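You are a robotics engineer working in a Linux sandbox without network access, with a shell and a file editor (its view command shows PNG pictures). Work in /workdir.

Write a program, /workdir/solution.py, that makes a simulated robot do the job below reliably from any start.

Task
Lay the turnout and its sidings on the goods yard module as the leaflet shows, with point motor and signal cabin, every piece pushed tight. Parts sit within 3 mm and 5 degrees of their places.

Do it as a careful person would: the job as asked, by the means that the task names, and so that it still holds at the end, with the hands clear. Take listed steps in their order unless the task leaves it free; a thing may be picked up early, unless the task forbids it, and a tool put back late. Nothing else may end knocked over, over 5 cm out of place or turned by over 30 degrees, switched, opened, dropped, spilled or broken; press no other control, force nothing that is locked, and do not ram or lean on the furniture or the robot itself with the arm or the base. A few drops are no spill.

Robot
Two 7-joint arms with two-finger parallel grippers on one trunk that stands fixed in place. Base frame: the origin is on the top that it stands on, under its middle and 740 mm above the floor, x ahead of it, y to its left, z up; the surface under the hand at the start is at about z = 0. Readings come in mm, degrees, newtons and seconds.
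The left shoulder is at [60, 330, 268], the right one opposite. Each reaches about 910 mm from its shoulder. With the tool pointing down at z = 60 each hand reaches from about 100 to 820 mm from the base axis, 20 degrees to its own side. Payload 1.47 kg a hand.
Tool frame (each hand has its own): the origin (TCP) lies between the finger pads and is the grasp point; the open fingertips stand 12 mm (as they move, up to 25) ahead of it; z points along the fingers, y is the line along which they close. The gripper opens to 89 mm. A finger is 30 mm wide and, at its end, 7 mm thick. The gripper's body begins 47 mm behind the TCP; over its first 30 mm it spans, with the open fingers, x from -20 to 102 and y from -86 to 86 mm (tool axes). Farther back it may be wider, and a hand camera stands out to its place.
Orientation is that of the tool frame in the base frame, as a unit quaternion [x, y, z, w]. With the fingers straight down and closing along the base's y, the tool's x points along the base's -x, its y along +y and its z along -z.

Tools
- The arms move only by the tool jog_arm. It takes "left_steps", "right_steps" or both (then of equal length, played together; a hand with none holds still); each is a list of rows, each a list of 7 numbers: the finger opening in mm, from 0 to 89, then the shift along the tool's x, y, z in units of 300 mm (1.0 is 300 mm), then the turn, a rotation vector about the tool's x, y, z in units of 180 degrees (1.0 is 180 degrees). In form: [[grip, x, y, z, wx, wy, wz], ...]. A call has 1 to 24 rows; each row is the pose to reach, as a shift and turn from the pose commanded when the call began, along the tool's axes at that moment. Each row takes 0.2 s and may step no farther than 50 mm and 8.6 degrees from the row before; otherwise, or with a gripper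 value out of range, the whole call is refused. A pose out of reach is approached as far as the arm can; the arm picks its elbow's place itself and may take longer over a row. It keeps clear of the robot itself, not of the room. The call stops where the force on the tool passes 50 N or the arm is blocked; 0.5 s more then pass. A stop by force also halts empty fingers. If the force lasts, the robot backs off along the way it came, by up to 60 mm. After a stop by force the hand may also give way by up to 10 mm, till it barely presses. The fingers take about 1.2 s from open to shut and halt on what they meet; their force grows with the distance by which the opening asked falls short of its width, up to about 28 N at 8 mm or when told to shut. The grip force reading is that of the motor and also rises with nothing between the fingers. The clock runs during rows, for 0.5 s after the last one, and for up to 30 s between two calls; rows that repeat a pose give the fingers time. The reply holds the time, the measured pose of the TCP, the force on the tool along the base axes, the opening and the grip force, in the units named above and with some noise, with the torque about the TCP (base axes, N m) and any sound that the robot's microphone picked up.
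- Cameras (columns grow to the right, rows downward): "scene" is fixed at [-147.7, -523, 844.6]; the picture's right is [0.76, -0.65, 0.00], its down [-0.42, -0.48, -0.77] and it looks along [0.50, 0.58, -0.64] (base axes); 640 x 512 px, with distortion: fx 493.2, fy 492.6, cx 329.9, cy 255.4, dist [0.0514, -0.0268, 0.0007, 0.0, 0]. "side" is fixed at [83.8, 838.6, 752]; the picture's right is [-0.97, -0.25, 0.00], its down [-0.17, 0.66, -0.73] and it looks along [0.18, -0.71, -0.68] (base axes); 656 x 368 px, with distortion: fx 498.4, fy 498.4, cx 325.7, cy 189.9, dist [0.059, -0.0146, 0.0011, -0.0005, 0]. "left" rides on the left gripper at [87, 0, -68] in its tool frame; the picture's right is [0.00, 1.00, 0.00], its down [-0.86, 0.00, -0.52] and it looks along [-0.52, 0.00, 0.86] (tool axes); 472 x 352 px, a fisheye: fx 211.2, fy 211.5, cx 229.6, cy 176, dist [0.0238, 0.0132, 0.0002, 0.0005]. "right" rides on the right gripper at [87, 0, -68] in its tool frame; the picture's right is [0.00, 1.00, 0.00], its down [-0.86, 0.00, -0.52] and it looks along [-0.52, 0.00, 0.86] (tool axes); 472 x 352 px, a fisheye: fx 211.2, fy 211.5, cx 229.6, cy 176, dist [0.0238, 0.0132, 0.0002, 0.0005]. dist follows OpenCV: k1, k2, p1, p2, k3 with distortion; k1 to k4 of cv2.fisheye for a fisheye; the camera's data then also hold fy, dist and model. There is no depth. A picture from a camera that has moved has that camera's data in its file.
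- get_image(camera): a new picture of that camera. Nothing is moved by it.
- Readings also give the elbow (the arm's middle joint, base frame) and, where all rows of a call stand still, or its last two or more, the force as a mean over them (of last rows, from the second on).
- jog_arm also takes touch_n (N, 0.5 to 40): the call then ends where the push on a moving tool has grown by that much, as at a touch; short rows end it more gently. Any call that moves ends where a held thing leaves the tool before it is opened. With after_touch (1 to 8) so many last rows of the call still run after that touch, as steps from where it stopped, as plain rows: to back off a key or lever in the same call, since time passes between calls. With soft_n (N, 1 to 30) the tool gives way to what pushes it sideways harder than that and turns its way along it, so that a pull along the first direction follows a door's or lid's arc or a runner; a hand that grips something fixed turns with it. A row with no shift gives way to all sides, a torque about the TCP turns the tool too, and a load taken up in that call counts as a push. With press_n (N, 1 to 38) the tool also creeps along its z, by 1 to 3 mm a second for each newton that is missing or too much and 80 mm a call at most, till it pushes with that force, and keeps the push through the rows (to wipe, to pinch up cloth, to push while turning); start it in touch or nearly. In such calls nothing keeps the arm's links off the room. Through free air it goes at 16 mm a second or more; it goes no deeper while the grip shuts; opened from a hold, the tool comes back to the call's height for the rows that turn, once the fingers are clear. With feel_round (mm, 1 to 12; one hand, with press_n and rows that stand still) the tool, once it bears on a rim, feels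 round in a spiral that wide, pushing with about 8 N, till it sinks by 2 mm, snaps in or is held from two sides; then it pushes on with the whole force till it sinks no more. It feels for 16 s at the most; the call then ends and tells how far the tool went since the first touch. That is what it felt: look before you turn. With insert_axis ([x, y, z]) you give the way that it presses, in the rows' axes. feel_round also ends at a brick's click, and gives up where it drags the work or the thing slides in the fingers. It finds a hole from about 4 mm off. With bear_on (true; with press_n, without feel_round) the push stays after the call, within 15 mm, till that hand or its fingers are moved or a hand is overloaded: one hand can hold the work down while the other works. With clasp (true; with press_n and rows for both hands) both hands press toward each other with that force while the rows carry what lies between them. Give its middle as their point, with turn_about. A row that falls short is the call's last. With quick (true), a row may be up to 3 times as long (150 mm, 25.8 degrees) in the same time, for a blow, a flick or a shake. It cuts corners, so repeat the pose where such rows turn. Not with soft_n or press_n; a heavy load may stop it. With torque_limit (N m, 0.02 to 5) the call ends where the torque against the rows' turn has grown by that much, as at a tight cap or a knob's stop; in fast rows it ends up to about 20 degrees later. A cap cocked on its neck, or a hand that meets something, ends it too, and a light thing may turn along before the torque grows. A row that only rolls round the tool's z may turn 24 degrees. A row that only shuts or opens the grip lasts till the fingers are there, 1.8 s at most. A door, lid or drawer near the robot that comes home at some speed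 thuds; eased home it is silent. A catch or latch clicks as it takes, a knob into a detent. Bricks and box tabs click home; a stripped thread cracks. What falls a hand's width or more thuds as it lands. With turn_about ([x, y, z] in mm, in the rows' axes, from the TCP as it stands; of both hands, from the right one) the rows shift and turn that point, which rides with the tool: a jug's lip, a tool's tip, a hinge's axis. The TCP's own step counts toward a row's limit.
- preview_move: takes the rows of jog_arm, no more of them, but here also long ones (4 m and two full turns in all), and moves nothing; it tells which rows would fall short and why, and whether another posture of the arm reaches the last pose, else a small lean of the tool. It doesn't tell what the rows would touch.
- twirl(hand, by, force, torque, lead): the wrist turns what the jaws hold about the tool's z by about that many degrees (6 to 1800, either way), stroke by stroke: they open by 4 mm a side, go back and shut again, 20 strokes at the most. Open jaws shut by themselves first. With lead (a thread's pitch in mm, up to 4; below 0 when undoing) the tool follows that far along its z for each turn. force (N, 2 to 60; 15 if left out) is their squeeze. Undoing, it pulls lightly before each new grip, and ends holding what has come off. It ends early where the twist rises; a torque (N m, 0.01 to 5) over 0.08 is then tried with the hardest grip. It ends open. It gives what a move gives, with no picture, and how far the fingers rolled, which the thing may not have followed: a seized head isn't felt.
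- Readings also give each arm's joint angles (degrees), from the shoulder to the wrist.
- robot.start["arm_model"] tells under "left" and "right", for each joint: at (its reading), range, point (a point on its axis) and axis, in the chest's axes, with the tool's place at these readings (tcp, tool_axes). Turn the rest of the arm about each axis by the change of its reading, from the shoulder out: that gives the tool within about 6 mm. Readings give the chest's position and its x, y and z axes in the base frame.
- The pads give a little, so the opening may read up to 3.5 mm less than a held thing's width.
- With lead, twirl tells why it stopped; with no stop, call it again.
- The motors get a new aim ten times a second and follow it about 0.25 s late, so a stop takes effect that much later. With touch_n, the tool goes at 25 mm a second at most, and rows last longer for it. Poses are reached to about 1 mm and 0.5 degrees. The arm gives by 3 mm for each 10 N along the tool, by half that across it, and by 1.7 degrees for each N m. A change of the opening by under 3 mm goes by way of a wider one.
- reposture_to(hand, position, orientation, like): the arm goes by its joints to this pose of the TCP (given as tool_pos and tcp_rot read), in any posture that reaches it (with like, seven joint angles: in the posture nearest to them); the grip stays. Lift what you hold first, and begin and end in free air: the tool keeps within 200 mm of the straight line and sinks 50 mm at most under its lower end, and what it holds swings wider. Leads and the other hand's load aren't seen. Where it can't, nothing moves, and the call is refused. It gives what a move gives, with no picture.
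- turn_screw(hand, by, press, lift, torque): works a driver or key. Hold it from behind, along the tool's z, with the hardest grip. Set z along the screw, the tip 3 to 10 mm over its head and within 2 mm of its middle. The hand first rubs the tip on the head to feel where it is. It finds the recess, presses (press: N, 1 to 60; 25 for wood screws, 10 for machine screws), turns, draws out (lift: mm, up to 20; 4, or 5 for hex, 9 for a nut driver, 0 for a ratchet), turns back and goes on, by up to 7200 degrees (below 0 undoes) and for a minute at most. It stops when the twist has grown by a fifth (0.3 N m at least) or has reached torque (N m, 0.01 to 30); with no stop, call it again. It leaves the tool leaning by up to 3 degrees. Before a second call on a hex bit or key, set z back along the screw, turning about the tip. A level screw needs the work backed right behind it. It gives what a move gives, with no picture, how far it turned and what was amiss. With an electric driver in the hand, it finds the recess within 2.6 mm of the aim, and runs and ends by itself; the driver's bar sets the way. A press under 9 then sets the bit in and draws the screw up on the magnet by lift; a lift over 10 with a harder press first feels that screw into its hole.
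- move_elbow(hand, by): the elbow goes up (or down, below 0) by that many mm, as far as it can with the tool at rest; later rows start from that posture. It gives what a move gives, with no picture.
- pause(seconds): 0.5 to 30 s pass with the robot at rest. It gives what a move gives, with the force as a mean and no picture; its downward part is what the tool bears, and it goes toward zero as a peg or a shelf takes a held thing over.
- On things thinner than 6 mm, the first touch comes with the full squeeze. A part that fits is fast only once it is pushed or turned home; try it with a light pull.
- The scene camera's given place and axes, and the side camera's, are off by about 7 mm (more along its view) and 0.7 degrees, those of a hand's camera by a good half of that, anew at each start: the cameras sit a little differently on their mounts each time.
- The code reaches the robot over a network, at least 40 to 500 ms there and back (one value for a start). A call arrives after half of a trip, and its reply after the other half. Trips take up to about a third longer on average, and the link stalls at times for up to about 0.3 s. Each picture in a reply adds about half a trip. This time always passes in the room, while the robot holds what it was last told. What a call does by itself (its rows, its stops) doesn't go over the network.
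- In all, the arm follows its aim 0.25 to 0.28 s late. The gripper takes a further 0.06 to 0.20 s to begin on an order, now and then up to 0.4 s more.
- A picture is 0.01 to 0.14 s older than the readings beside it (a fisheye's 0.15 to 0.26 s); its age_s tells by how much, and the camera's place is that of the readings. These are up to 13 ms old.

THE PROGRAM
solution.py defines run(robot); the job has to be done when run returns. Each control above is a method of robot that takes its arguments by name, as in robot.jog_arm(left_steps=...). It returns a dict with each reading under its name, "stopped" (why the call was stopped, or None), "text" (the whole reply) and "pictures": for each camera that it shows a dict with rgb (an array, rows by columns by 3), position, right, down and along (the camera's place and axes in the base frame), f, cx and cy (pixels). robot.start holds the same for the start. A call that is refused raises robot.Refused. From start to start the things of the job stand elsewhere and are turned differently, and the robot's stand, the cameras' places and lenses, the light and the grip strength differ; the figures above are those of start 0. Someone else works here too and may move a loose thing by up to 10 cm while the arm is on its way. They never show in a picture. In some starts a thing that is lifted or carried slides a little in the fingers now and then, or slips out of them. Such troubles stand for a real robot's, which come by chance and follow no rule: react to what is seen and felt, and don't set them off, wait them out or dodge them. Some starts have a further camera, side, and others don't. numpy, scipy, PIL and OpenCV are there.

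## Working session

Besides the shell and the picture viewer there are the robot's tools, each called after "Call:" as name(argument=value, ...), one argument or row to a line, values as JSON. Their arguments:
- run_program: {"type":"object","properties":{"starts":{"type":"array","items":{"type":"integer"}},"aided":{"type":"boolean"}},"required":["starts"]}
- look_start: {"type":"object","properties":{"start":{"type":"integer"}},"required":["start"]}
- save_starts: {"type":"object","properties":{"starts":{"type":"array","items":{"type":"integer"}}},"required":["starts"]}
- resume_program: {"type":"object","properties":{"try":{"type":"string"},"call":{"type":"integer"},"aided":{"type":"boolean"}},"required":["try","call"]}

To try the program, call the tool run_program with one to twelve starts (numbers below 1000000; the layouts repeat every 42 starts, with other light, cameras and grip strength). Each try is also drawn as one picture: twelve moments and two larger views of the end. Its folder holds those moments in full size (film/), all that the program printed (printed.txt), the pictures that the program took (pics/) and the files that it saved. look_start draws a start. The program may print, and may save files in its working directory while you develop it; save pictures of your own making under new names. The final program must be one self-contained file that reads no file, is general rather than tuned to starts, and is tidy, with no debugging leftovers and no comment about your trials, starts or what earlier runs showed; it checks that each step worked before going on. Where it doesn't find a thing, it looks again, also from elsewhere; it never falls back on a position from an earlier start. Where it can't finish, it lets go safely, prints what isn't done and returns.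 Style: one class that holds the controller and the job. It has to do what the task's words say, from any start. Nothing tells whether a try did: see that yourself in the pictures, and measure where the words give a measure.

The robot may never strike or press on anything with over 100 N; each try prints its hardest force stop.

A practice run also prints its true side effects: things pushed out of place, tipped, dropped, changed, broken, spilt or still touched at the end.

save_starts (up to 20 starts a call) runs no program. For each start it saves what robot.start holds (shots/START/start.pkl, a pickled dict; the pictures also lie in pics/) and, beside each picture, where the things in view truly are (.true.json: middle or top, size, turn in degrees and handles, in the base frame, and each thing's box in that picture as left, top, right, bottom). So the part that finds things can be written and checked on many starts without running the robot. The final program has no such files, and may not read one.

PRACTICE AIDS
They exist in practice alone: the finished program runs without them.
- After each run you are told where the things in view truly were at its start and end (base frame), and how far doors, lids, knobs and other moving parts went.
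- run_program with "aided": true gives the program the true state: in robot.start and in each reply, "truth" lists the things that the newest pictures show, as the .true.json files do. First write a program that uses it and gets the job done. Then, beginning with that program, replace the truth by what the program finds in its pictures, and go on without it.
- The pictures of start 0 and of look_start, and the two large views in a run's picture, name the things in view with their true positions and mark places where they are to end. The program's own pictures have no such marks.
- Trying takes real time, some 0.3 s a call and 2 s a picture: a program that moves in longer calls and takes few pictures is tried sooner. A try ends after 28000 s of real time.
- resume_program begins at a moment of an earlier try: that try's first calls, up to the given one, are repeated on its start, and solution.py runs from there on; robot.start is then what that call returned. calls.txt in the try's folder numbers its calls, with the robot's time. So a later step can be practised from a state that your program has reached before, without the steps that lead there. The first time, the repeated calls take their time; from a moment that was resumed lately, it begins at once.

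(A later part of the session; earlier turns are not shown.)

Call:
run_program(
  starts=[0,1,2,4,6,9,10,11,15,22,23,27],
)

```text
start 0: the program ran to its end; ended at 832 s after 351 calls; force stops 0; side effects: none; picture: runs/017_start0/film.png
truly, at the start (base frame, mm): feeder track section middle [220.0, 350.0, 10.0], turned 13.0 degrees; turnout section middle [342.0, 245.0, 9.0], turned -4.0 degrees; level crossing section middle [212.0, 241.0, 9.0], turned -29.0 degrees; red buffer stop middle [279.0, 68.0, 13.0], turned -21.0 degrees; curved track section middle [357.0, 11.0, 9.0], turned 10.0 degrees; concrete buffer stop middle [321.0, -154.0, 14.0], turned 13.0 degrees; point motor middle [169.0, 41.0, 9.0], turned 175.0 degrees; signal cabin middle [157.0, 371.0, 23.0], turned -145.0 degrees; oil bottle middle [437.0, 536.0, 36.0], turned -90.0 degrees; viaduct leaflet middle [684.0, -457.0, 133.0], turned -90.0 degrees; swab tube middle [437.0, 591.0, 43.0], turned -90.0 degrees; rail cleaner bottle middle [437.0, 652.0, 48.0], turned -90.0 degrees; pier footing middle [365.0, -337.0, 11.0], turned -93.0 degrees; pier footing middle [365.0, -274.0, 11.0], turned -91.0 degrees; pier cap middle [365.0, -399.0, 9.0], turned -87.0 degrees; pier footing middle [365.0, -213.0, 11.0], turned -91.0 degrees
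truly, at the end (base frame, mm): feeder track section middle [456.0, 379.0, 22.0], turned 0.0 degrees; turnout section middle [443.0, 228.0, 21.0], turned 0.0 degrees; level crossing section middle [456.0, 81.0, 21.0], turned 0.0 degrees; red buffer stop middle [456.0, 30.0, 25.0], turned 0.0 degrees; curved track section middle [421.0, 39.0, 21.0], turned 0.0 degrees; concrete buffer stop middle [412.0, -54.0, 26.0], turned 0.0 degrees; point motor middle [483.0, 328.0, 21.0], turned -90.0 degrees; signal cabin middle [408.0, 372.0, 35.0], turned -91.0 degrees; oil bottle middle [437.0, 536.0, 36.0], turned -90.0 degrees; swab tube middle [437.0, 591.0, 43.0], turned -90.0 degrees; rail cleaner bottle middle [437.0, 652.0, 48.0], turned -90.0 degrees; grey cleaning caddy middle [187.0, 615.0, 12.0], turned -90.0 degrees; goods yard leaflet middle [659.0, 104.0, 133.0], turned -92.0 degrees; stone abutment middle [250.0, -214.0, 31.0], turned 94.0 degrees; red polishing cloth middle [478.0, 820.0, 21.0]; girder span middle [297.0, -394.0, 8.0], turned -93.0 degrees
The feeder is in its place.
The turnout is in its place.
The level crossing is in its place.
The red buffer stop is in its place.
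Looking again: the fingers did not get down to the curve.
The curve is in its place.
The concrete buffer stop is in its place.
The point motor is in its place.
The signal cabin is in its place.
The goods yard is laid.

start 1: the program ran to its end; ended at 1048 s after 388 calls; force stops 0; side effects: none; picture: runs/017_start1/film.png
truly, at the start (base frame, mm): feeder track section middle [259.0, 499.0, 10.0], turned -16.0 degrees; turnout section middle [335.0, 371.0, 9.0], turned -3.0 degrees; level crossing section middle [239.0, 275.0, 9.0], turned 29.0 degrees; red buffer stop middle [238.0, 174.0, 13.0], turned 4.0 degrees; curved track section middle [330.0, 123.0, 9.0], turned 11.0 degrees; concrete buffer stop middle [312.0, -29.0, 14.0], turned -29.0 degrees; point motor middle [244.0, 407.0, 9.0], turned -67.0 degrees; signal cabin middle [176.0, 435.0, 23.0], turned 32.0 degrees; pier footing middle [365.0, -112.0, 11.0], turned -91.0 degrees; grey cleaning caddy middle [187.0, 715.0, 12.0], turned -90.0 degrees; stone abutment middle [250.0, -114.0, 31.0], turned 94.0 degrees; pier footing middle [365.0, -174.0, 11.0], turned -91.0 degrees; goods yard leaflet middle [659.0, 191.0, 133.0], turned -87.0 degrees; girder span middle [297.0, -165.0, 8.0], turned -92.0 degrees; pier footing middle [365.0, -236.0, 11.0], turned -93.0 degrees
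truly, at the end (base frame, mm): feeder track section middle [456.0, 479.0, 22.0], turned 0.0 degrees; turnout section middle [442.0, 328.0, 21.0], turned 0.0 degrees; level crossing section middle [455.0, 181.0, 21.0], turned 0.0 degrees; red buffer stop middle [455.0, 130.0, 25.0], turned 0.0 degrees; curved track section middle [419.0, 139.0, 21.0], turned 0.0 degrees; concrete buffer stop middle [411.0, 46.0, 26.0], turned 0.0 degrees; point motor middle [483.0, 428.0, 21.0], turned -90.0 degrees; signal cabin middle [408.0, 473.0, 35.0], turned -90.0 degrees; oil bottle middle [437.0, 636.0, 36.0], turned -90.0 degrees; swab tube middle [437.0, 691.0, 43.0], turned -90.0 degrees; rail cleaner bottle middle [437.0, 752.0, 48.0], turned -90.0 degrees; grey cleaning caddy middle [187.0, 715.0, 12.0], turned -90.0 degrees; goods yard leaflet middle [659.0, 191.0, 133.0], turned -87.0 degrees; track deck middle [242.0, -357.0, 8.0], turned -90.0 degrees; girder span middle [297.0, -293.0, 8.0], turned -92.0 degrees
The feeder is in its place.
Looking again: the fingers did not get down to the turnout.
Looking again: the fingers did not get down to the turnout.
The turnout is in its place.
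The level crossing is in its place.
The red buffer stop is in its place.
The curve is in its place.
The concrete buffer stop is in its place.
The point motor is in its place.
The signal cabin is in its place.
The goods yard is laid.

start 2: the program did not end by itself; ended at 194 s after 115 calls; force stops 0; side effects: none; picture: runs/017_start2/film.png
truly, at the start (base frame, mm): feeder track section middle [209.0, 311.0, 10.0], turned -4.0 degrees; turnout section middle [289.0, 190.0, 9.0], turned 3.0 degrees; level crossing section middle [226.0, 145.0, 9.0], turned 1.0 degrees; red buffer stop middle [225.0, 61.0, 13.0], turned 11.0 degrees; curved track section middle [281.0, -63.0, 9.0], turned -14.0 degrees; concrete buffer stop middle [124.0, -68.0, 14.0], turned 8.0 degrees; point motor middle [164.0, 167.0, 9.0], turned 91.0 degrees; signal cabin middle [274.0, 379.0, 23.0], turned -55.0 degrees; swab tube middle [387.0, 541.0, 43.0], turned -90.0 degrees; oil bottle middle [387.0, 486.0, 36.0], turned -90.0 degrees; rail cleaner bottle middle [387.0, 602.0, 48.0], turned -90.0 degrees; goods yard leaflet middle [603.0, 188.0, 133.0], turned -94.0 degrees; red polishing cloth middle [428.0, 770.0, 21.0]; grey cleaning caddy middle [137.0, 565.0, 12.0], turned -90.0 degrees; pier footing middle [315.0, -263.0, 11.0], turned -91.0 degrees
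truly, at the end (base frame, mm): feeder track section middle [406.0, 329.0, 22.0], turned 0.0 degrees; turnout section middle [289.0, 190.0, 9.0], turned 3.0 degrees; level crossing section middle [226.0, 145.0, 9.0], turned 1.0 degrees; red buffer stop middle [225.0, 61.0, 13.0], turned 11.0 degrees; curved track section middle [281.0, -63.0, 9.0], turned -14.0 degrees; concrete buffer stop middle [124.0, -68.0, 14.0], turned 8.0 degrees; point motor middle [164.0, 167.0, 9.0], turned 91.0 degrees; signal cabin middle [274.0, 379.0, 23.0], turned -55.0 degrees; stone abutment middle [200.0, -264.0, 31.0], turned 94.0 degrees; pier footing middle [315.0, -263.0, 11.0], turned -91.0 degrees; girder span middle [247.0, -315.0, 8.0], turned -92.0 degrees; pier footing middle [315.0, -324.0, 11.0], turned -91.0 degrees; pier footing middle [315.0, -387.0, 11.0], turned -93.0 degrees; girder span middle [247.0, -444.0, 8.0], turned -93.0 degrees; pier cap middle [315.0, -449.0, 9.0], turned -87.0 degrees; track deck middle [192.0, -507.0, 8.0], turned -90.0 degrees
The feeder is in its place.
Looking again: the fingers did not get down to the turnout.

start 4: the program ran to its end; ended at 834 s after 351 calls; force stops 0; side effects: none; picture: runs/017_start4/film.png
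truly, at the start (base frame, mm): feeder track section middle [209.0, 432.0, 10.0], turned 22.0 degrees; turnout section middle [326.0, 415.0, 9.0], turned 5.0 degrees; level crossing section middle [253.0, 255.0, 9.0], turned -22.0 degrees; red buffer stop middle [249.0, 140.0, 13.0], turned -27.0 degrees; curved track section middle [335.0, 171.0, 9.0], turned 6.0 degrees; concrete buffer stop middle [124.0, 158.0, 14.0], turned 27.0 degrees; point motor middle [222.0, 348.0, 9.0], turned 110.0 degrees; signal cabin middle [127.0, 458.0, 23.0], turned -17.0 degrees; grey cleaning caddy middle [187.0, 715.0, 12.0], turned -90.0 degrees; pier footing middle [365.0, -112.0, 11.0], turned -91.0 degrees; stone abutment middle [250.0, -114.0, 31.0], turned 94.0 degrees; goods yard leaflet middle [629.0, 202.0, 133.0], turned -93.0 degrees; pier footing middle [365.0, -174.0, 11.0], turned -91.0 degrees; girder span middle [297.0, -165.0, 8.0], turned -92.0 degrees; swab tube middle [437.0, 691.0, 43.0], turned -90.0 degrees; rail cleaner bottle middle [437.0, 752.0, 48.0], turned -90.0 degrees
truly, at the end (base frame, mm): feeder track section middle [456.0, 479.0, 22.0], turned 0.0 degrees; turnout section middle [443.0, 328.0, 21.0], turned 0.0 degrees; level crossing section middle [457.0, 181.0, 21.0], turned 0.0 degrees; red buffer stop middle [457.0, 130.0, 25.0], turned 0.0 degrees; curved track section middle [422.0, 139.0, 21.0], turned 0.0 degrees; concrete buffer stop middle [413.0, 46.0, 26.0], turned 0.0 degrees; point motor middle [483.0, 428.0, 21.0], turned -90.0 degrees; signal cabin middle [408.0, 473.0, 35.0], turned -90.0 degrees; oil bottle middle [437.0, 636.0, 36.0], turned -90.0 degrees; swab tube middle [437.0, 691.0, 43.0], turned -90.0 degrees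; rail cleaner bottle middle [437.0, 752.0, 48.0], turned -90.0 degrees; goods yard leaflet middle [629.0, 202.0, 133.0], turned -93.0 degrees; grey cleaning caddy middle [187.0, 715.0, 12.0], turned -90.0 degrees; track deck middle [242.0, -357.0, 8.0], turned -90.0 degrees; girder span middle [297.0, -293.0, 8.0], turned -92.0 degrees
The feeder is in its place.
The turnout is in its place.
The level crossing is in its place.
The red buffer stop is in its place.
The curve is in its place.
The concrete buffer stop is in its place.
Looking again: found no way to carry the point motor.
The point motor is in its place.
The signal cabin is in its place.
The goods yard is laid.

start 6: the program ran to its end; ended at 767 s after 312 calls; force stops 0; side effects: none; picture: runs/017_start6/film.png
truly, at the start (base frame, mm): feeder track section middle [228.0, 601.0, 10.0], turned 25.0 degrees; turnout section middle [339.0, 448.0, 9.0], turned 0.0 degrees; level crossing section middle [250.0, 363.0, 9.0], turned 6.0 degrees; red buffer stop middle [273.0, 230.0, 13.0], turned -35.0 degrees; curved track section middle [357.0, 185.0, 9.0], turned 7.0 degrees; concrete buffer stop middle [158.0, 258.0, 14.0], turned 23.0 degrees; point motor middle [154.0, 533.0, 9.0], turned 113.0 degrees; signal cabin middle [171.0, 443.0, 23.0], turned 27.0 degrees; pier footing middle [365.0, -12.0, 11.0], turned -91.0 degrees; pier footing middle [365.0, -74.0, 11.0], turned -91.0 degrees; pier footing middle [365.0, -136.0, 11.0], turned -93.0 degrees; stone abutment middle [250.0, -14.0, 31.0], turned 94.0 degrees; girder span middle [297.0, -65.0, 8.0], turned -92.0 degrees; grey cleaning caddy middle [187.0, 815.0, 12.0], turned -90.0 degrees; pier cap middle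 [365.0, -199.0, 9.0], turned -87.0 degrees; girder span middle [297.0, -193.0, 8.0], turned -92.0 degrees
truly, at the end (base frame, mm): feeder track section middle [456.0, 579.0, 22.0], turned 0.0 degrees; turnout section middle [442.0, 428.0, 21.0], turned 0.0 degrees; level crossing section middle [456.0, 281.0, 21.0], turned 0.0 degrees; red buffer stop middle [456.0, 230.0, 25.0], turned 0.0 degrees; curved track section middle [420.0, 239.0, 21.0], turned 0.0 degrees; concrete buffer stop middle [412.0, 146.0, 26.0], turned 0.0 degrees; point motor middle [482.0, 528.0, 21.0], turned -90.0 degrees; signal cabin middle [408.0, 573.0, 35.0], turned -90.0 degrees; oil bottle middle [437.0, 736.0, 36.0], turned -90.0 degrees; swab tube middle [437.0, 791.0, 43.0], turned -90.0 degrees; rail cleaner bottle middle [437.0, 852.0, 48.0], turned -90.0 degrees; goods yard leaflet middle [641.0, 355.0, 133.0], turned -91.0 degrees; grey cleaning caddy middle [187.0, 815.0, 12.0], turned -90.0 degrees; track deck middle [242.0, -257.0, 8.0], turned -90.0 degrees; girder span middle [297.0, -321.0, 8.0], turned -92.0 degrees
The feeder is in its place.
The turnout is in its place.
The level crossing is in its place.
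The red buffer stop is in its place.
The curve is in its place.
The concrete buffer stop is in its place.
The point motor is in its place.
The signal cabin is in its place.
The goods yard is laid.

start 9: the program ran to its end; ended at 699 s after 296 calls; force stops 0; side effects: none; picture: runs/017_start9/film.png
truly, at the start (base frame, mm): feeder track section middle [221.0, 499.0, 10.0], turned 11.0 degrees; turnout section middle [331.0, 348.0, 9.0], turned -8.0 degrees; level crossing section middle [218.0, 286.0, 9.0], turned 26.0 degrees; red buffer stop middle [226.0, 113.0, 13.0], turned 24.0 degrees; curved track section middle [322.0, 93.0, 9.0], turned -20.0 degrees; concrete buffer stop middle [173.0, 58.0, 14.0], turned 3.0 degrees; point motor middle [326.0, 539.0, 9.0], turned -179.0 degrees; signal cabin middle [151.0, 453.0, 23.0], turned -91.0 degrees; goods yard leaflet middle [614.0, 209.0, 133.0], turned -92.0 degrees; pier footing middle [365.0, -113.0, 11.0], turned -91.0 degrees; oil bottle middle [437.0, 636.0, 36.0], turned -90.0 degrees; pier footing middle [365.0, -174.0, 11.0], turned -91.0 degrees; stone abutment middle [250.0, -114.0, 31.0], turned 94.0 degrees; swab tube middle [437.0, 691.0, 43.0], turned -90.0 degrees; girder span middle [297.0, -165.0, 8.0], turned -92.0 degrees; pier footing middle [365.0, -237.0, 11.0], turned -93.0 degrees
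truly, at the end (base frame, mm): feeder track section middle [456.0, 479.0, 22.0], turned 0.0 degrees; turnout section middle [442.0, 328.0, 21.0], turned 0.0 degrees; level crossing section middle [456.0, 181.0, 21.0], turned 0.0 degrees; red buffer stop middle [455.0, 104.0, 25.0], turned 0.0 degrees; curved track section middle [322.0, 93.0, 9.0], turned -20.0 degrees; concrete buffer stop middle [173.0, 58.0, 14.0], turned 3.0 degrees; point motor middle [326.0, 539.0, 9.0], turned -179.0 degrees; signal cabin middle [151.0, 453.0, 23.0], turned -91.0 degrees; goods yard leaflet middle [614.0, 209.0, 133.0], turned -92.0 degrees; pier footing middle [365.0, -113.0, 11.0], turned -91.0 degrees; stone abutment middle [250.0, -114.0, 31.0], turned 94.0 degrees; pier footing middle [365.0, -174.0, 11.0], turned -91.0 degrees; girder span middle [297.0, -165.0, 8.0], turned -92.0 degrees; pier footing middle [365.0, -237.0, 11.0], turned -93.0 degrees; pier cap middle [365.0, -299.0, 9.0], turned -87.0 degrees; track deck middle [242.0, -357.0, 8.0], turned -90.0 degrees
The feeder is in its place.
The turnout is in its place.
Looking again: found no grip for pushing the level crossing.
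Looking again: the level crossing is not where it was.
The level crossing is in its place.
Looking again: found no grip for pushing the red buffer stop.
Looking again: found no grip for pushing the red buffer stop.
Looking again: found no grip for pushing the red buffer stop.
Giving up: the red buffer stop could not be fitted.
Not done: red buffer stop, curve, concrete buffer stop, point motor, signal cabin.

start 10: the program ran to its end; ended at 196 s after 124 calls; force stops 0; side effects: none; picture: runs/017_start10/film.png
truly, at the start (base frame, mm): feeder track section middle [206.0, 334.0, 10.0], turned 1.0 degrees; turnout section middle [269.0, 280.0, 9.0], turned 0.0 degrees; level crossing section middle [214.0, 99.0, 9.0], turned 28.0 degrees; red buffer stop middle [158.0, -15.0, 13.0], turned -32.0 degrees; curved track section middle [275.0, -26.0, 9.0], turned 13.0 degrees; concrete buffer stop middle [305.0, -162.0, 14.0], turned -23.0 degrees; point motor middle [306.0, 99.0, 9.0], turned 75.0 degrees; signal cabin middle [168.0, 192.0, 23.0], turned -172.0 degrees; oil bottle middle [387.0, 486.0, 36.0], turned -90.0 degrees; swab tube middle [387.0, 541.0, 43.0], turned -90.0 degrees; rail cleaner bottle middle [387.0, 602.0, 48.0], turned -90.0 degrees; goods yard leaflet middle [564.0, 181.0, 133.0], turned -88.0 degrees; grey cleaning caddy middle [137.0, 565.0, 12.0], turned -90.0 degrees; pier footing middle [315.0, -263.0, 11.0], turned -91.0 degrees; red polishing cloth middle [428.0, 770.0, 21.0]
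truly, at the end (base frame, mm): feeder track section middle [406.0, 304.0, 22.0], turned 0.0 degrees; turnout section middle [269.0, 280.0, 9.0], turned 0.0 degrees; level crossing section middle [214.0, 99.0, 9.0], turned 28.0 degrees; red buffer stop middle [158.0, -15.0, 13.0], turned -32.0 degrees; curved track section middle [275.0, -26.0, 9.0], turned 13.0 degrees; concrete buffer stop middle [305.0, -162.0, 14.0], turned -23.0 degrees; point motor middle [306.0, 99.0, 9.0], turned 75.0 degrees; signal cabin middle [168.0, 192.0, 23.0], turned -172.0 degrees; goods yard leaflet middle [564.0, 181.0, 133.0], turned -88.0 degrees; oil bottle middle [387.0, 486.0, 36.0], turned -90.0 degrees; swab tube middle [387.0, 541.0, 43.0], turned -90.0 degrees; rail cleaner bottle middle [387.0, 602.0, 48.0], turned -90.0 degrees; grey cleaning caddy middle [137.0, 565.0, 12.0], turned -90.0 degrees; stone abutment middle [200.0, -264.0, 31.0], turned 94.0 degrees; girder span middle [247.0, -315.0, 8.0], turned -92.0 degrees; pier footing middle [315.0, -324.0, 11.0], turned -91.0 degrees
Looking again: found no grip for pushing the feeder.
Looking again: found no grip for pushing the feeder.
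Looking again: found no grip for pushing the feeder.
Giving up: the feeder could not be fitted.
Not done: feeder, turnout, level crossing, red buffer stop, curve, concrete buffer stop, point motor, signal cabin.

start 11: the program ran to its end; ended at 428 s after 196 calls; force stops 0; side effects: none; picture: runs/017_start11/film.png
truly, at the start (base frame, mm): feeder track section middle [226.0, 324.0, 10.0], turned 8.0 degrees; turnout section middle [321.0, 280.0, 9.0], turned 6.0 degrees; level crossing section middle [220.0, 141.0, 9.0], turned -25.0 degrees; red buffer stop middle [261.0, -9.0, 13.0], turned -21.0 degrees; curved track section middle [339.0, -10.0, 9.0], turned 9.0 degrees; concrete buffer stop middle [191.0, -62.0, 14.0], turned 22.0 degrees; point motor middle [172.0, 226.0, 9.0], turned -169.0 degrees; signal cabin middle [87.0, 102.0, 23.0], turned -156.0 degrees; goods yard leaflet middle [610.0, 79.0, 133.0], turned -93.0 degrees; oil bottle middle [437.0, 536.0, 36.0], turned -90.0 degrees; swab tube middle [437.0, 591.0, 43.0], turned -90.0 degrees; grey cleaning caddy middle [187.0, 615.0, 12.0], turned -90.0 degrees; rail cleaner bottle middle [437.0, 652.0, 48.0], turned -90.0 degrees; pier footing middle [365.0, -212.0, 11.0], turned -91.0 degrees; stone abutment middle [250.0, -214.0, 31.0], turned 94.0 degrees; pier footing middle [365.0, -274.0, 11.0], turned -91.0 degrees
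truly, at the end (base frame, mm): feeder track section middle [456.0, 379.0, 22.0], turned 0.0 degrees; turnout section middle [442.0, 228.0, 21.0], turned 0.0 degrees; level crossing section middle [455.0, 55.0, 21.0], turned 0.0 degrees; red buffer stop middle [261.0, -9.0, 13.0], turned -21.0 degrees; curved track section middle [339.0, -10.0, 9.0], turned 9.0 degrees; concrete buffer stop middle [191.0, -62.0, 14.0], turned 22.0 degrees; point motor middle [172.0, 226.0, 9.0], turned -169.0 degrees; signal cabin middle [87.0, 102.0, 23.0], turned -156.0 degrees; goods yard leaflet middle [610.0, 79.0, 133.0], turned -93.0 degrees; pier footing middle [365.0, -212.0, 11.0], turned -91.0 degrees; stone abutment middle [250.0, -214.0, 31.0], turned 94.0 degrees; pier footing middle [365.0, -274.0, 11.0], turned -91.0 degrees; girder span middle [297.0, -265.0, 8.0], turned -92.0 degrees; pier footing middle [365.0, -336.0, 11.0], turned -93.0 degrees; girder span middle [297.0, -393.0, 8.0], turned -92.0 degrees
The feeder is in its place.
The turnout is in its place.
Looking again: found no grip for pushing the level crossing.
Looking again: found no grip for pushing the level crossing.
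Looking again: found no grip for pushing the level crossing.
Giving up: the level crossing could not be fitted.
Not done: level crossing, red buffer stop, curve, concrete buffer stop, point motor, signal cabin.

start 15: the program crashed; ended at 547 s after 227 calls; force stops 0; side effects: none; picture: runs/017_start15/film.png
truly, at the start (base frame, mm): feeder track section middle [135.0, 497.0, 10.0], turned 39.0 degrees; turnout section middle [321.0, 489.0, 9.0], turned 8.0 degrees; level crossing section middle [205.0, 342.0, 9.0], turned 8.0 degrees; red buffer stop middle [248.0, 190.0, 13.0], turned -17.0 degrees; curved track section middle [316.0, 228.0, 9.0], turned 0.0 degrees; concrete buffer stop middle [274.0, 108.0, 14.0], turned 9.0 degrees; point motor middle [147.0, 261.0, 9.0], turned -173.0 degrees; signal cabin middle [217.0, 443.0, 23.0], turned 47.0 degrees; pier footing middle [365.0, -12.0, 11.0], turned -91.0 degrees; pier footing middle [365.0, -74.0, 11.0], turned -91.0 degrees; grey cleaning caddy middle [187.0, 815.0, 12.0], turned -90.0 degrees; stone abutment middle [250.0, -14.0, 31.0], turned 94.0 degrees; girder span middle [297.0, -65.0, 8.0], turned -92.0 degrees; pier footing middle [365.0, -136.0, 11.0], turned -93.0 degrees; pier cap middle [365.0, -199.0, 9.0], turned -87.0 degrees; girder span middle [297.0, -193.0, 8.0], turned -92.0 degrees
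truly, at the end (base frame, mm): feeder track section middle [456.0, 579.0, 22.0], turned 0.0 degrees; turnout section middle [442.0, 428.0, 21.0], turned 0.0 degrees; level crossing section middle [456.0, 281.0, 21.0], turned 0.0 degrees; red buffer stop middle [271.0, 179.0, 13.0], turned 12.0 degrees; curved track section middle [316.0, 228.0, 9.0], turned 0.0 degrees; concrete buffer stop middle [274.0, 108.0, 14.0], turned 9.0 degrees; point motor middle [147.0, 261.0, 9.0], turned -173.0 degrees; signal cabin middle [217.0, 443.0, 23.0], turned 47.0 degrees; pier footing middle [365.0, -12.0, 11.0], turned -91.0 degrees; goods yard leaflet middle [649.0, 401.0, 133.0], turned -96.0 degrees; pier footing middle [365.0, -74.0, 11.0], turned -91.0 degrees; stone abutment middle [250.0, -14.0, 31.0], turned 94.0 degrees; girder span middle [297.0, -65.0, 8.0], turned -92.0 degrees; pier footing middle [365.0, -136.0, 11.0], turned -93.0 degrees; pier cap middle [365.0, -199.0, 9.0], turned -87.0 degrees; girder span middle [297.0, -193.0, 8.0], turned -92.0 degrees
The feeder is in its place.
Looking again: the fingers did not close on the turnout as expected.
The turnout is in its place.
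The level crossing is in its place.
Traceback (most recent call last):
  File "solution.py", line 1090, in run
    try: b.run()
         ~~~~~^^
  File "solution.py", line 1042, in run
    self.build()
    ~~~~~~~~~~^^
  File "solution.py", line 1032, in build
    self.fit(part)
    ~~~~~~~~^^^^^^
  File "solution.py", line 1086, in fit
    try: super().fit(part)
         ~~~~~~~~~~~^^^^^^
  File "solution.py", line 1003, in fit
    tight = self.lay_track(part) if part.name in TRACK_LENGTH else self.peg_down(part)
            ~~~~~~~~~~~~~~^^^^^^
  File "solution.py", line 964, in lay_track
    self.set_down(shifted(0, -RUN_UP))
    ~~~~~~~~~~~~~^^^^^^^^^^^^^^^^^^^^^
  File "solution.py", line 889, in set_down
    self.bring_over(target)
    ~~~~~~~~~~~~~~~^^^^^^^^
  File "solution.py", line 884, in bring_over
    raise Trouble(f'found no way to carry the {self.held.part.name}')
                                               ^^^^^^^^^^^^^^
AttributeError: 'NoneType' object has no attribute 'part'

start 22: the program crashed; ended at 767 s after 344 calls; force stops 0; side effects: none; picture: runs/017_start22/film.png
truly, at the start (base frame, mm): feeder track section middle [208.0, 248.0, 10.0], turned -22.0 degrees; turnout section middle [294.0, 225.0, 9.0], turned 4.0 degrees; level crossing section middle [197.0, 136.0, 9.0], turned 6.0 degrees; red buffer stop middle [121.0, 100.0, 13.0], turned 35.0 degrees; curved track section middle [272.0, -4.0, 9.0], turned 9.0 degrees; concrete buffer stop middle [274.0, -133.0, 14.0], turned 21.0 degrees; point motor middle [102.0, 230.0, 9.0], turned 105.0 degrees; signal cabin middle [120.0, -36.0, 23.0], turned 55.0 degrees; goods yard leaflet middle [577.0, 110.0, 133.0], turned -89.0 degrees; swab tube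 middle [387.0, 541.0, 43.0], turned -90.0 degrees; oil bottle middle [387.0, 486.0, 36.0], turned -90.0 degrees; rail cleaner bottle middle [387.0, 602.0, 48.0], turned -90.0 degrees; red polishing cloth middle [428.0, 770.0, 21.0]; pier footing middle [315.0, -263.0, 11.0], turned -91.0 degrees; grey cleaning caddy middle [137.0, 565.0, 12.0], turned -90.0 degrees
truly, at the end (base frame, mm): feeder track section middle [406.0, 329.0, 22.0], turned 0.0 degrees; turnout section middle [392.0, 178.0, 21.0], turned 0.0 degrees; level crossing section middle [406.0, 31.0, 21.0], turned 0.0 degrees; red buffer stop middle [406.0, -20.0, 25.0], turned 0.0 degrees; curved track section middle [370.0, -11.0, 21.0], turned 0.0 degrees; concrete buffer stop middle [361.0, -104.0, 26.0], turned 0.0 degrees; point motor middle [238.0, 203.0, 20.0], turned 65.0 degrees; signal cabin middle [120.0, -36.0, 23.0], turned 55.0 degrees; goods yard leaflet middle [577.0, 110.0, 133.0], turned -89.0 degrees; stone abutment middle [200.0, -264.0, 31.0], turned 94.0 degrees; girder span middle [247.0, -315.0, 8.0], turned -92.0 degrees; pier footing middle [315.0, -324.0, 11.0], turned -91.0 degrees; pier footing middle [315.0, -387.0, 11.0], turned -93.0 degrees; pier footing middle [315.0, -263.0, 11.0], turned -91.0 degrees; oil bottle middle [387.0, 486.0, 36.0], turned -90.0 degrees
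The feeder is in its place.
The turnout is in its place.
The level crossing is in its place.
The red buffer stop is in its place.
Looking again: the curve slipped out of the fingers.
The curve is in its place.
The concrete buffer stop is in its place.
Looking again: found no way to the point motor.
Traceback (most recent call last):
  File "solution.py", line 1090, in run
    try: b.run()
         ~~~~~^^
  File "solution.py", line 1042, in run
    self.build()
    ~~~~~~~~~~^^
  File "solution.py", line 1032, in build
    self.fit(part)
    ~~~~~~~~^^^^^^
  File "solution.py", line 1086, in fit
    try: super().fit(part)
         ~~~~~~~~~~~^^^^^^
  File "solution.py", line 1003, in fit
    tight = self.lay_track(part) if part.name in TRACK_LENGTH else self.peg_down(part)
                                                                   ~~~~~~~~~~~~~^^^^^^
  File "solution.py", line 988, in peg_down
    self.take(part, place)
    ~~~~~~~~~^^^^^^^^^^^^^
  File "solution.py", line 940, in take
    self.move_aside(part, grips)
    ~~~~~~~~~~~~~~~^^^^^^^^^^^^^
  File "solution.py", line 950, in move_aside
    return self.set_down(target)
           ~~~~~~~~~~~~~^^^^^^^^
  File "solution.py", line 889, in set_down
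    self.bring_over(target)
    ~~~~~~~~~~~~~~~^^^^^^^^
  File "solution.py", line 884, in bring_over
    raise Trouble(f'found no way to carry the {self.held.part.name}')
                                               ^^^^^^^^^^^^^^
AttributeError: 'NoneType' object has no attribute 'part'

start 23: the program ran to its end; ended at 233 s after 109 calls; force stops 0; side effects: none; picture: runs/017_start23/film.png
truly, at the start (base frame, mm): feeder track section middle [164.0, 341.0, 10.0], turned 26.0 degrees; turnout section middle [328.0, 287.0, 9.0], turned 10.0 degrees; level crossing section middle [244.0, 171.0, 9.0], turned 2.0 degrees; red buffer stop middle [249.0, -19.0, 13.0], turned 15.0 degrees; curved track section middle [339.0, 48.0, 9.0], turned -10.0 degrees; concrete buffer stop middle [316.0, -82.0, 14.0], turned -33.0 degrees; point motor middle [192.0, 240.0, 9.0], turned 177.0 degrees; signal cabin middle [183.0, 39.0, 23.0], turned 104.0 degrees; oil bottle middle [437.0, 536.0, 36.0], turned -90.0 degrees; swab tube middle [437.0, 591.0, 43.0], turned -90.0 degrees; rail cleaner bottle middle [437.0, 652.0, 48.0], turned -90.0 degrees; goods yard leaflet middle [642.0, 64.0, 133.0], turned -83.0 degrees; grey cleaning caddy middle [187.0, 615.0, 12.0], turned -90.0 degrees; pier footing middle [365.0, -212.0, 11.0], turned -91.0 degrees; stone abutment middle [250.0, -214.0, 31.0], turned 94.0 degrees; red polishing cloth middle [478.0, 821.0, 21.0]
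truly, at the end (base frame, mm): feeder track section middle [164.0, 341.0, 10.0], turned 26.0 degrees; turnout section middle [328.0, 287.0, 9.0], turned 10.0 degrees; level crossing section middle [244.0, 171.0, 9.0], turned 2.0 degrees; red buffer stop middle [249.0, -19.0, 13.0], turned 15.0 degrees; curved track section middle [339.0, 48.0, 9.0], turned -10.0 degrees; concrete buffer stop middle [316.0, -82.0, 14.0], turned -33.0 degrees; point motor middle [192.0, 240.0, 9.0], turned 177.0 degrees; signal cabin middle [183.0, 39.0, 23.0], turned 104.0 degrees; oil bottle middle [437.0, 536.0, 36.0], turned -90.0 degrees; swab tube middle [437.0, 591.0, 43.0], turned -90.0 degrees; grey cleaning caddy middle [187.0, 615.0, 12.0], turned -90.0 degrees; rail cleaner bottle middle [437.0, 652.0, 48.0], turned -90.0 degrees; stone abutment middle [250.0, -214.0, 31.0], turned 94.0 degrees; goods yard leaflet middle [642.0, 64.0, 133.0], turned -83.0 degrees; girder span middle [297.0, -393.0, 8.0], turned -92.0 degrees; girder span middle [297.0, -265.0, 8.0], turned -92.0 degrees
Looking again: found no way to the feeder.
Looking again: found no way to the feeder.
Looking again: found no way to the feeder.
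Giving up: the feeder could not be fitted.
Not done: feeder, turnout, level crossing, red buffer stop, curve, concrete buffer stop, point motor, signal cabin.

start 27: the program ran to its end; ended at 1135 s after 462 calls; force stops 0; side effects: none; picture: runs/017_start27/film.png
truly, at the start (base frame, mm): feeder track section middle [234.0, 422.0, 10.0], turned 24.0 degrees; turnout section middle [336.0, 437.0, 9.0], turned 5.0 degrees; level crossing section middle [210.0, 255.0, 9.0], turned -16.0 degrees; red buffer stop middle [262.0, 124.0, 13.0], turned -16.0 degrees; curved track section middle [340.0, 183.0, 9.0], turned 4.0 degrees; concrete buffer stop middle [253.0, 8.0, 14.0], turned 5.0 degrees; point motor middle [181.0, 526.0, 9.0], turned -152.0 degrees; signal cabin middle [205.0, 324.0, 23.0], turned -177.0 degrees; oil bottle middle [437.0, 636.0, 36.0], turned -90.0 degrees; pier footing middle [365.0, -113.0, 11.0], turned -91.0 degrees; swab tube middle [437.0, 691.0, 43.0], turned -90.0 degrees; pier footing middle [365.0, -174.0, 11.0], turned -91.0 degrees; goods yard leaflet middle [639.0, 229.0, 133.0], turned -83.0 degrees; stone abutment middle [250.0, -114.0, 31.0], turned 94.0 degrees; girder span middle [297.0, -165.0, 8.0], turned -92.0 degrees; rail cleaner bottle middle [437.0, 752.0, 48.0], turned -90.0 degrees
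truly, at the end (base frame, mm): feeder track section middle [456.0, 479.0, 22.0], turned 0.0 degrees; turnout section middle [442.0, 328.0, 21.0], turned 0.0 degrees; level crossing section middle [456.0, 181.0, 21.0], turned 0.0 degrees; red buffer stop middle [456.0, 130.0, 25.0], turned 0.0 degrees; curved track section middle [420.0, 139.0, 21.0], turned 0.0 degrees; concrete buffer stop middle [412.0, 46.0, 26.0], turned 0.0 degrees; point motor middle [483.0, 428.0, 21.0], turned -90.0 degrees; signal cabin middle [408.0, 473.0, 35.0], turned -90.0 degrees; oil bottle middle [437.0, 636.0, 36.0], turned -90.0 degrees; swab tube middle [437.0, 691.0, 43.0], turned -90.0 degrees; rail cleaner bottle middle [437.0, 752.0, 48.0], turned -90.0 degrees; goods yard leaflet middle [639.0, 229.0, 133.0], turned -83.0 degrees; grey cleaning caddy middle [187.0, 715.0, 12.0], turned -90.0 degrees; track deck middle [242.0, -357.0, 8.0], turned -90.0 degrees; girder span middle [297.0, -294.0, 8.0], turned -93.0 degrees
The feeder is in its place.
Looking again: the fingers did not get down to the turnout.
Looking again: the fingers did not get down to the turnout.
The turnout is in its place.
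The level crossing is in its place.
The red buffer stop is in its place.
The curve is in its place.
Looking again: the concrete buffer stop did not snap into its place.
The concrete buffer stop is in its place.
The point motor is in its place.
The signal cabin is in its place.
The goods yard is laid.
```

```bash
cd /workdir; ls; ls runs; wc -l src/*; cat build.py; cat lg.sh
```

```text
am1.py
ba.py
boardfit.py
build.py
cal6.py
calib.py
col.pkl
dev.py
exp1.py
exp10.py
exp2.py
exp3.py
exp4.py
exp5.py
exp6.py
exp7.py
exp8.py
exp9.py
fitcol.py
fix.pkl
fix2.pkl
kin.py
lay.py
lg.sh
lib0.py
lib1.py
lib2.py
meas.py
models.py
mont.py
off.py
pegs.py
pics
runs
shots
show.py
solution.py
src
start0
t1.py
t2.py
t3.py
t4.py
t5.py
tail.py
train.py
v
vis.py
yard.py
003_start7
004_start1
005_start1
006_start1
007_start1
008_start1
009_start1
010_start1
011_start1
012_start1
013_start1
014_start0
014_start10
014_start16
014_start2
014_start22
014_start5
015_start3
016_start3
016_start5
016_start7
016_start8
017_start0
017_start1
017_start10
017_start11
017_start15
017_start2
017_start22
017_start23
017_start27
017_start4
017_start6
017_start9
  121 src/a_head.py
   83 src/b_models.py
  173 src/c_camera.py
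   22 src/class.txt
   25 src/colours.txt
  146 src/d_find.py
  185 src/e_arm.py
  137 src/f_hold.py
  156 src/g_job.py
 1048 total
import glob,sys,os
def source(extra=''):
    fs=sorted(glob.glob('/workdir/src/[a-y]_*.py'));t=open(fs[0]).read().replace('#COLOURS\n',open('/workdir/src/colours.txt').read())
    return t+open('/workdir/src/class.txt').read()+''.join(open(f).read() for f in fs[1:])+extra
def load():
    import types;m=types.ModuleType('yard');open('/workdir/yard.py','w').write(source());exec(compile(source(),'/workdir/yard.py','exec'),m.__dict__);return m
if __name__=='__main__':
    open('/workdir/solution.py','w').write(source(''.join(open(f).read() for f in sys.argv[1:])))
#!/bin/bash
# lg.sh run start from-pattern lines [all]
f=runs/$1_start$2/log.txt
if [ -z "$5" ]; then grep -E "^==|GRASP|heard|TROUBLE|touch_n': 1[08]|press_n|fit|HOLD|cpu|!!|FOUND|stopped" $f; else cat $f; fi | sed -E 's/\[ *-?[0-9]+( +-?[0-9]+){6}\]//; s/stopped in row/row/; s/  lies on the row.*//; s/ +/ /g; s/touch_n/t/' | cut -c1-200 | awk "/$3/{p=1} p" | head -$4
```

```bash
cd /workdir; cat src/a_head.py src/class.txt src/b_models.py
```

```text
"""Lays the goods yard module with the left arm: six track pieces, point motor, signal cabin.

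Lengths are in mm, angles in degrees, poses are 4 x 4 matrices in the robot's base frame.
The board's frame has its origin under its middle, x towards its far edge and y towards its
fixed stub. Each part's own frame has these same axes once the part is in its place; a track
piece has its origin under the middle of the end that carries the pins.
"""
import itertools
from types import SimpleNamespace

import cv2
import numpy as np
from scipy.optimize import least_squares
from scipy.spatial import cKDTree
from scipy.spatial.transform import Rotation

# The leaflet's steps in order, each with the part's place on the board.
PLACES = {
    'feeder': (16, 240.5),
    'turnout': (16, 176.5),
    'level crossing': (16, -61.5),
    'red buffer stop': (16, -117.5),
    'curve': (-11.1, -61.5),
    'concrete buffer stop': (-28, -201.5),
    'point motor': (49, 160.7),
    'signal cabin': (-32, 205.1),
}
TRACK_LENGTH = {'stub': 44, 'feeder': 64, 'turnout': 238, 'level crossing': 56,
                'red buffer stop': 46, 'curve': 140, 'concrete buffer stop': 46}
BRANCH_SLOPE = 1 / 6
PIN_LENGTH = 7
BOARD = np.array([62, 285, 12])  # half width, half length, thickness
SCREWS = [(x, y, 12.2) for x in (-52, 52) for y in (-275, 275)]
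PEGS = [(x, y + side, 14.3) for x, y in (PLACES['point motor'], PLACES['signal cabin'])
        for side in (-11, 11)]
STUB = (16, 284.5, 12)
VOXEL = 0.5

#COLOURS
MATERIALS = list(COLOURS)
TELLTALES = ['brass', 'green', 'red', 'yellow', 'rod']  # small, so they count threefold
FLOOR = 3  # a colour fit below this tells nothing

# The height map covers this corner and so many cells of 1 mm.
MAP_CORNER, MAP_SIZE = np.array([[-200, -500], [950, 1500]])
MARGINS = (1, 3, 6, 12)  # a pose's clearance is the number of these that it keeps sideways
POST_RADIUS = 64  # the arm's foot and the trunk's pole
FINGERS_DOWN = np.diag([-1., 1., -1., 1.])
# Palm, camera and wrist as pairs of corners in the tool's frame.
HAND_BOXES = [((-37, -38, -150), (37, 38, -47)), ((30, -25, -100), (104, 25, -47)),
              ((-50, -50, -250), (50, 50, -150))]
HOVER = 60
RUN_UP = 26
ATTEMPTS = 3
LEANS = (0, 15, -15, 30, -30, 45, 60)
BOARD_STANDS = [(-270, -90), (-250, 170), (225, 170), (215, 100), (245, -90), (195, -40)]  # y, yaw


class Trouble(Exception):
    """A step did not go as planned."""


def pose_of(shift=(0, 0, 0), turn=(0, 0, 0)):
    """Pose, or stack of poses, from a shift and a rotation vector."""
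    shift, turn = np.broadcast_arrays(np.asarray(shift, float), np.asarray(turn, float))
    pose = np.zeros(shift.shape[:-1] + (4, 4))
    rotation = Rotation.from_rotvec(np.radians(turn).reshape(-1, 3)).as_matrix()
    pose[..., :3, :3] = rotation.reshape(shift.shape + (3,))
    pose[..., :3, 3], pose[..., 3, 3] = shift, 1
    return pose


def frame_of(axes, origin):
    return pose_of(origin, turn_of(np.transpose(axes)))


def turn_of(pose):
    return Rotation.from_matrix(pose[..., :3, :3]).as_rotvec(degrees=True)


def yawed(angle):
    return pose_of(turn=np.multiply.outer(angle, (0, 0, 1)))


def raised(pose, height):
    return pose_of(np.multiply.outer(height, (0, 0, 1))) @ pose


def pointing(yaw, lean):
    """A tool turned about the vertical and leant so that its camera rises."""
    return yawed(yaw) @ pose_of(turn=np.multiply.outer(lean, (0, 1, 0))) @ FINGERS_DOWN


def apply(pose, points):
    return np.atleast_2d(points) @ np.swapaxes(pose[..., :3, :3], -1, -2) + pose[..., None, :3, 3]


def length(vectors):
    return np.linalg.norm(vectors, axis=-1)


def distance(first, second):
    """How far two poses are apart, counting a degree as a millimetre."""
    change = np.linalg.inv(first) @ second
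    return np.hypot(length(change[:3, 3]), length(turn_of(change)))


def grid(*axes):
    return np.stack(np.meshgrid(*axes, indexing='ij'), -1)


def fill(box, spacing):
    """Points all over a box that is given by two corners."""
    axes = [np.linspace(low, high, int(abs(high - low) / spacing) + 2) for low, high in zip(*box)]
    return grid(*axes).reshape(-1, 3)


def disc(radius):
    return cv2.getStructuringElement(cv2.MORPH_ELLIPSE, (2 * radius + 1,) * 2)


class YardBuilder:
    """Finds the board and the parts with the left hand's camera and fits the parts in order."""

    def __init__(self, robot):
        self.robot, self.readings = robot, robot.start
        self.aim, self.opening = self.tool(), 89
        self.held, self.snapped, self.failures = None, False, []

        self.lens = robot.start['pictures']['left']
        camera = frame_of([self.lens[axis] for axis in ('right', 'down', 'along')], self.lens['position'])
        self.mount = np.linalg.inv(self.tool()) @ camera

        chest = frame_of(robot.start['chest axes'], robot.start['chest position'])
        arm = {key: np.array(value) for key, value in robot.start['arm_model']['left'].items()}
        self.arm = SimpleNamespace(at=arm['at'], range=arm['range'], points=apply(chest, arm['point']),
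                                   axes=arm['axis'] / length(arm['axis'])[:, None] @ chest[:3, :3].T,
                                   tool=chest @ frame_of(arm['tool_axes'], arm['tcp']))
        self.posts = np.array([self.arm.points[0], chest[:3, 3]]) * (1, 1, 0)

        self.parts = {name: self.model(name) for name in ['stub', *PLACES]}
        self.board = self.table_tint = self.clutter = self.room = self.heights = None

    # ---------------------------------------------------------------- models of the parts

    @staticmethod
    def track_middle(name, run):
        """Sideways offset of the turnout's branch, or of the curve, so far from the pins."""
        if name == 'turnout':
            return -np.interp(run, [0, 30, 64, 104, 144, 238], [0, 0.6, 2.8, 6.2, 12, 27.2])
        if name == 'curve':
            return -BRANCH_SLOPE * (run - np.maximum(run - 66, 0) ** 2 / 148)
        return 0 * run

    def carve(self, name):
        """The part as a block of voxels that hold their material, and that block's corner."""
        size = TRACK_LENGTH.get(name, 22)
        corner = np.array([-41, -size - 2, -1])
        axes = [np.arange(low + VOXEL / 2, high, VOXEL) for low, high in zip(corner, (16, 24, 47))]
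        x, y, z = np.meshgrid(*axes, indexing='ij', sparse=True)
        voxels = np.zeros([len(axis) for axis in axes], np.uint8)

        def paint(material, where):
            voxels[np.broadcast_to(where, voxels.shape)] = MATERIALS.index(material)

        def span(value, low, high):
            return (value > low) & (value < high)

        if name == 'point motor':
            paint('black', (abs(x) < 7) & (abs(y) < 21) & span(z, 0, 14))
            paint('copper', (np.hypot(x, z - 14) < 4) & span(abs(y), 4.5, 17.5))
            paint('rod', span(x, -20, 0) & (abs(y) < 0.5) & span(z, 15, 16))
            paint('steel', (abs(x) < 7) & (abs(y) < 2) & span(z, 14, 17))
        elif name == 'signal cabin':
            walls = (abs(x) < 12) & (abs(y) < 20)
            panes = (x < -11) & (abs(y) < 18.5) & (abs(abs(y) % 6.3 - 3.15) < 2.4)
            panes = panes | (abs(y) > 19) & (span(x, -10, -5) | span(x, -3.5, 1.5))
            door = (x < -11) & span(y, 8, 14)
            paint('brick', walls & span(z, 0, 18))
            paint('cream', walls & span(z, 19, 36))
            paint('window', walls & (span(z, 18, 19) | panes & span(z, 26, 34.5)
                                     | door & span(z, 0, 13)))
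            eaves = np.minimum(14 - abs(x), 22 - abs(y))
            paint('roof', (eaves > 0) & span(z, 36, 37 + eaves * 8 / 14))
        else:
            near = self.track_middle(name, -y)
            far = near if name == 'curve' else 0 * y
            run = -y - BRANCH_SLOPE * x if name == 'curve' else -y
            body = (run > 0) & (-y < size)
            across = np.minimum(abs(x - near), abs(x - far))
            rails = (abs(abs(x - near) - 5) < 0.5) | (abs(abs(x - far) - 5) < 0.5)
            paint('block', body & span(x, near - 11, far + 11) & span(z, 0, 14.5))
            paint('track', body & (z > 14) & ((across < 8.5) & (z < 15.5) | rails & (z < 17)))
            if name != 'stub':
                radius = np.minimum(1.8, run + PIN_LENGTH + 1.2)
                paint('brass', span(run, -PIN_LENGTH, 0) & (np.hypot(across - 6.5, z - 7) < radius))
            if name == 'feeder':
                paint('green', span(x, 7, 11) & span(run, 25, 39) & span(z, 14.5, 19.5))
            elif name == 'level crossing':
                paint('deck', (abs(x) < 10.5) & span(run, 15, 41) & span(z, 14.5, 17))
            elif name == 'red buffer stop':
                paint('red', (abs(x) < 9) & span(run, 26, 29.5) & span(z, 21, 26.5))
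            elif name == 'concrete buffer stop':
                paint('concrete', (abs(x) < 8.5) & span(run, 31, 44) & span(z, 14.5, 28))
                paint('yellow', (abs(x) < 9) & span(run, 28.5, 31) & span(z, 20.5, 25.5))
        return voxels, corner

    def model(self, name):
        """The part's surface as patches of three sizes; a row is place, area vector, material."""
        voxels, corner = self.carve(name)
        skins = {1: [], 2: [], 7: []}
        for axis, sign in itertools.product(range(3), (1, -1)):
            faces = np.argwhere((voxels > 0) & (np.roll(voxels, -sign, axis) == 0))
            normal = sign * np.eye(3)[axis]
            places, material = corner + (faces + 0.5 + normal / 2) * VOXEL, voxels[tuple(faces.T)]
            for cell, rows in skins.items():
                key = ((places - corner) // cell).astype(int) @ [1 << 24, 1 << 15, 1 << 6] + material
                _, first, patch, count = np.unique(key, True, True, True)
                middles = np.stack([np.bincount(patch, value) / count for value in places.T], 1)
                rows.append(np.c_[middles, np.outer(count * VOXEL ** 2, normal), material[first]])
        fine, medium, coarse = (np.vstack(rows) for rows in skins.values())
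        solid = corner + (np.argwhere(voxels) + 0.5) * VOXEL
        return SimpleNamespace(name=name, voxels=voxels, corner=corner, fine=fine, medium=medium,
                               coarse=coarse, middle=solid.mean(0), long=np.ptp(solid[:, 1]) > 100,
                               pose=None, views=[], seated=False)
```

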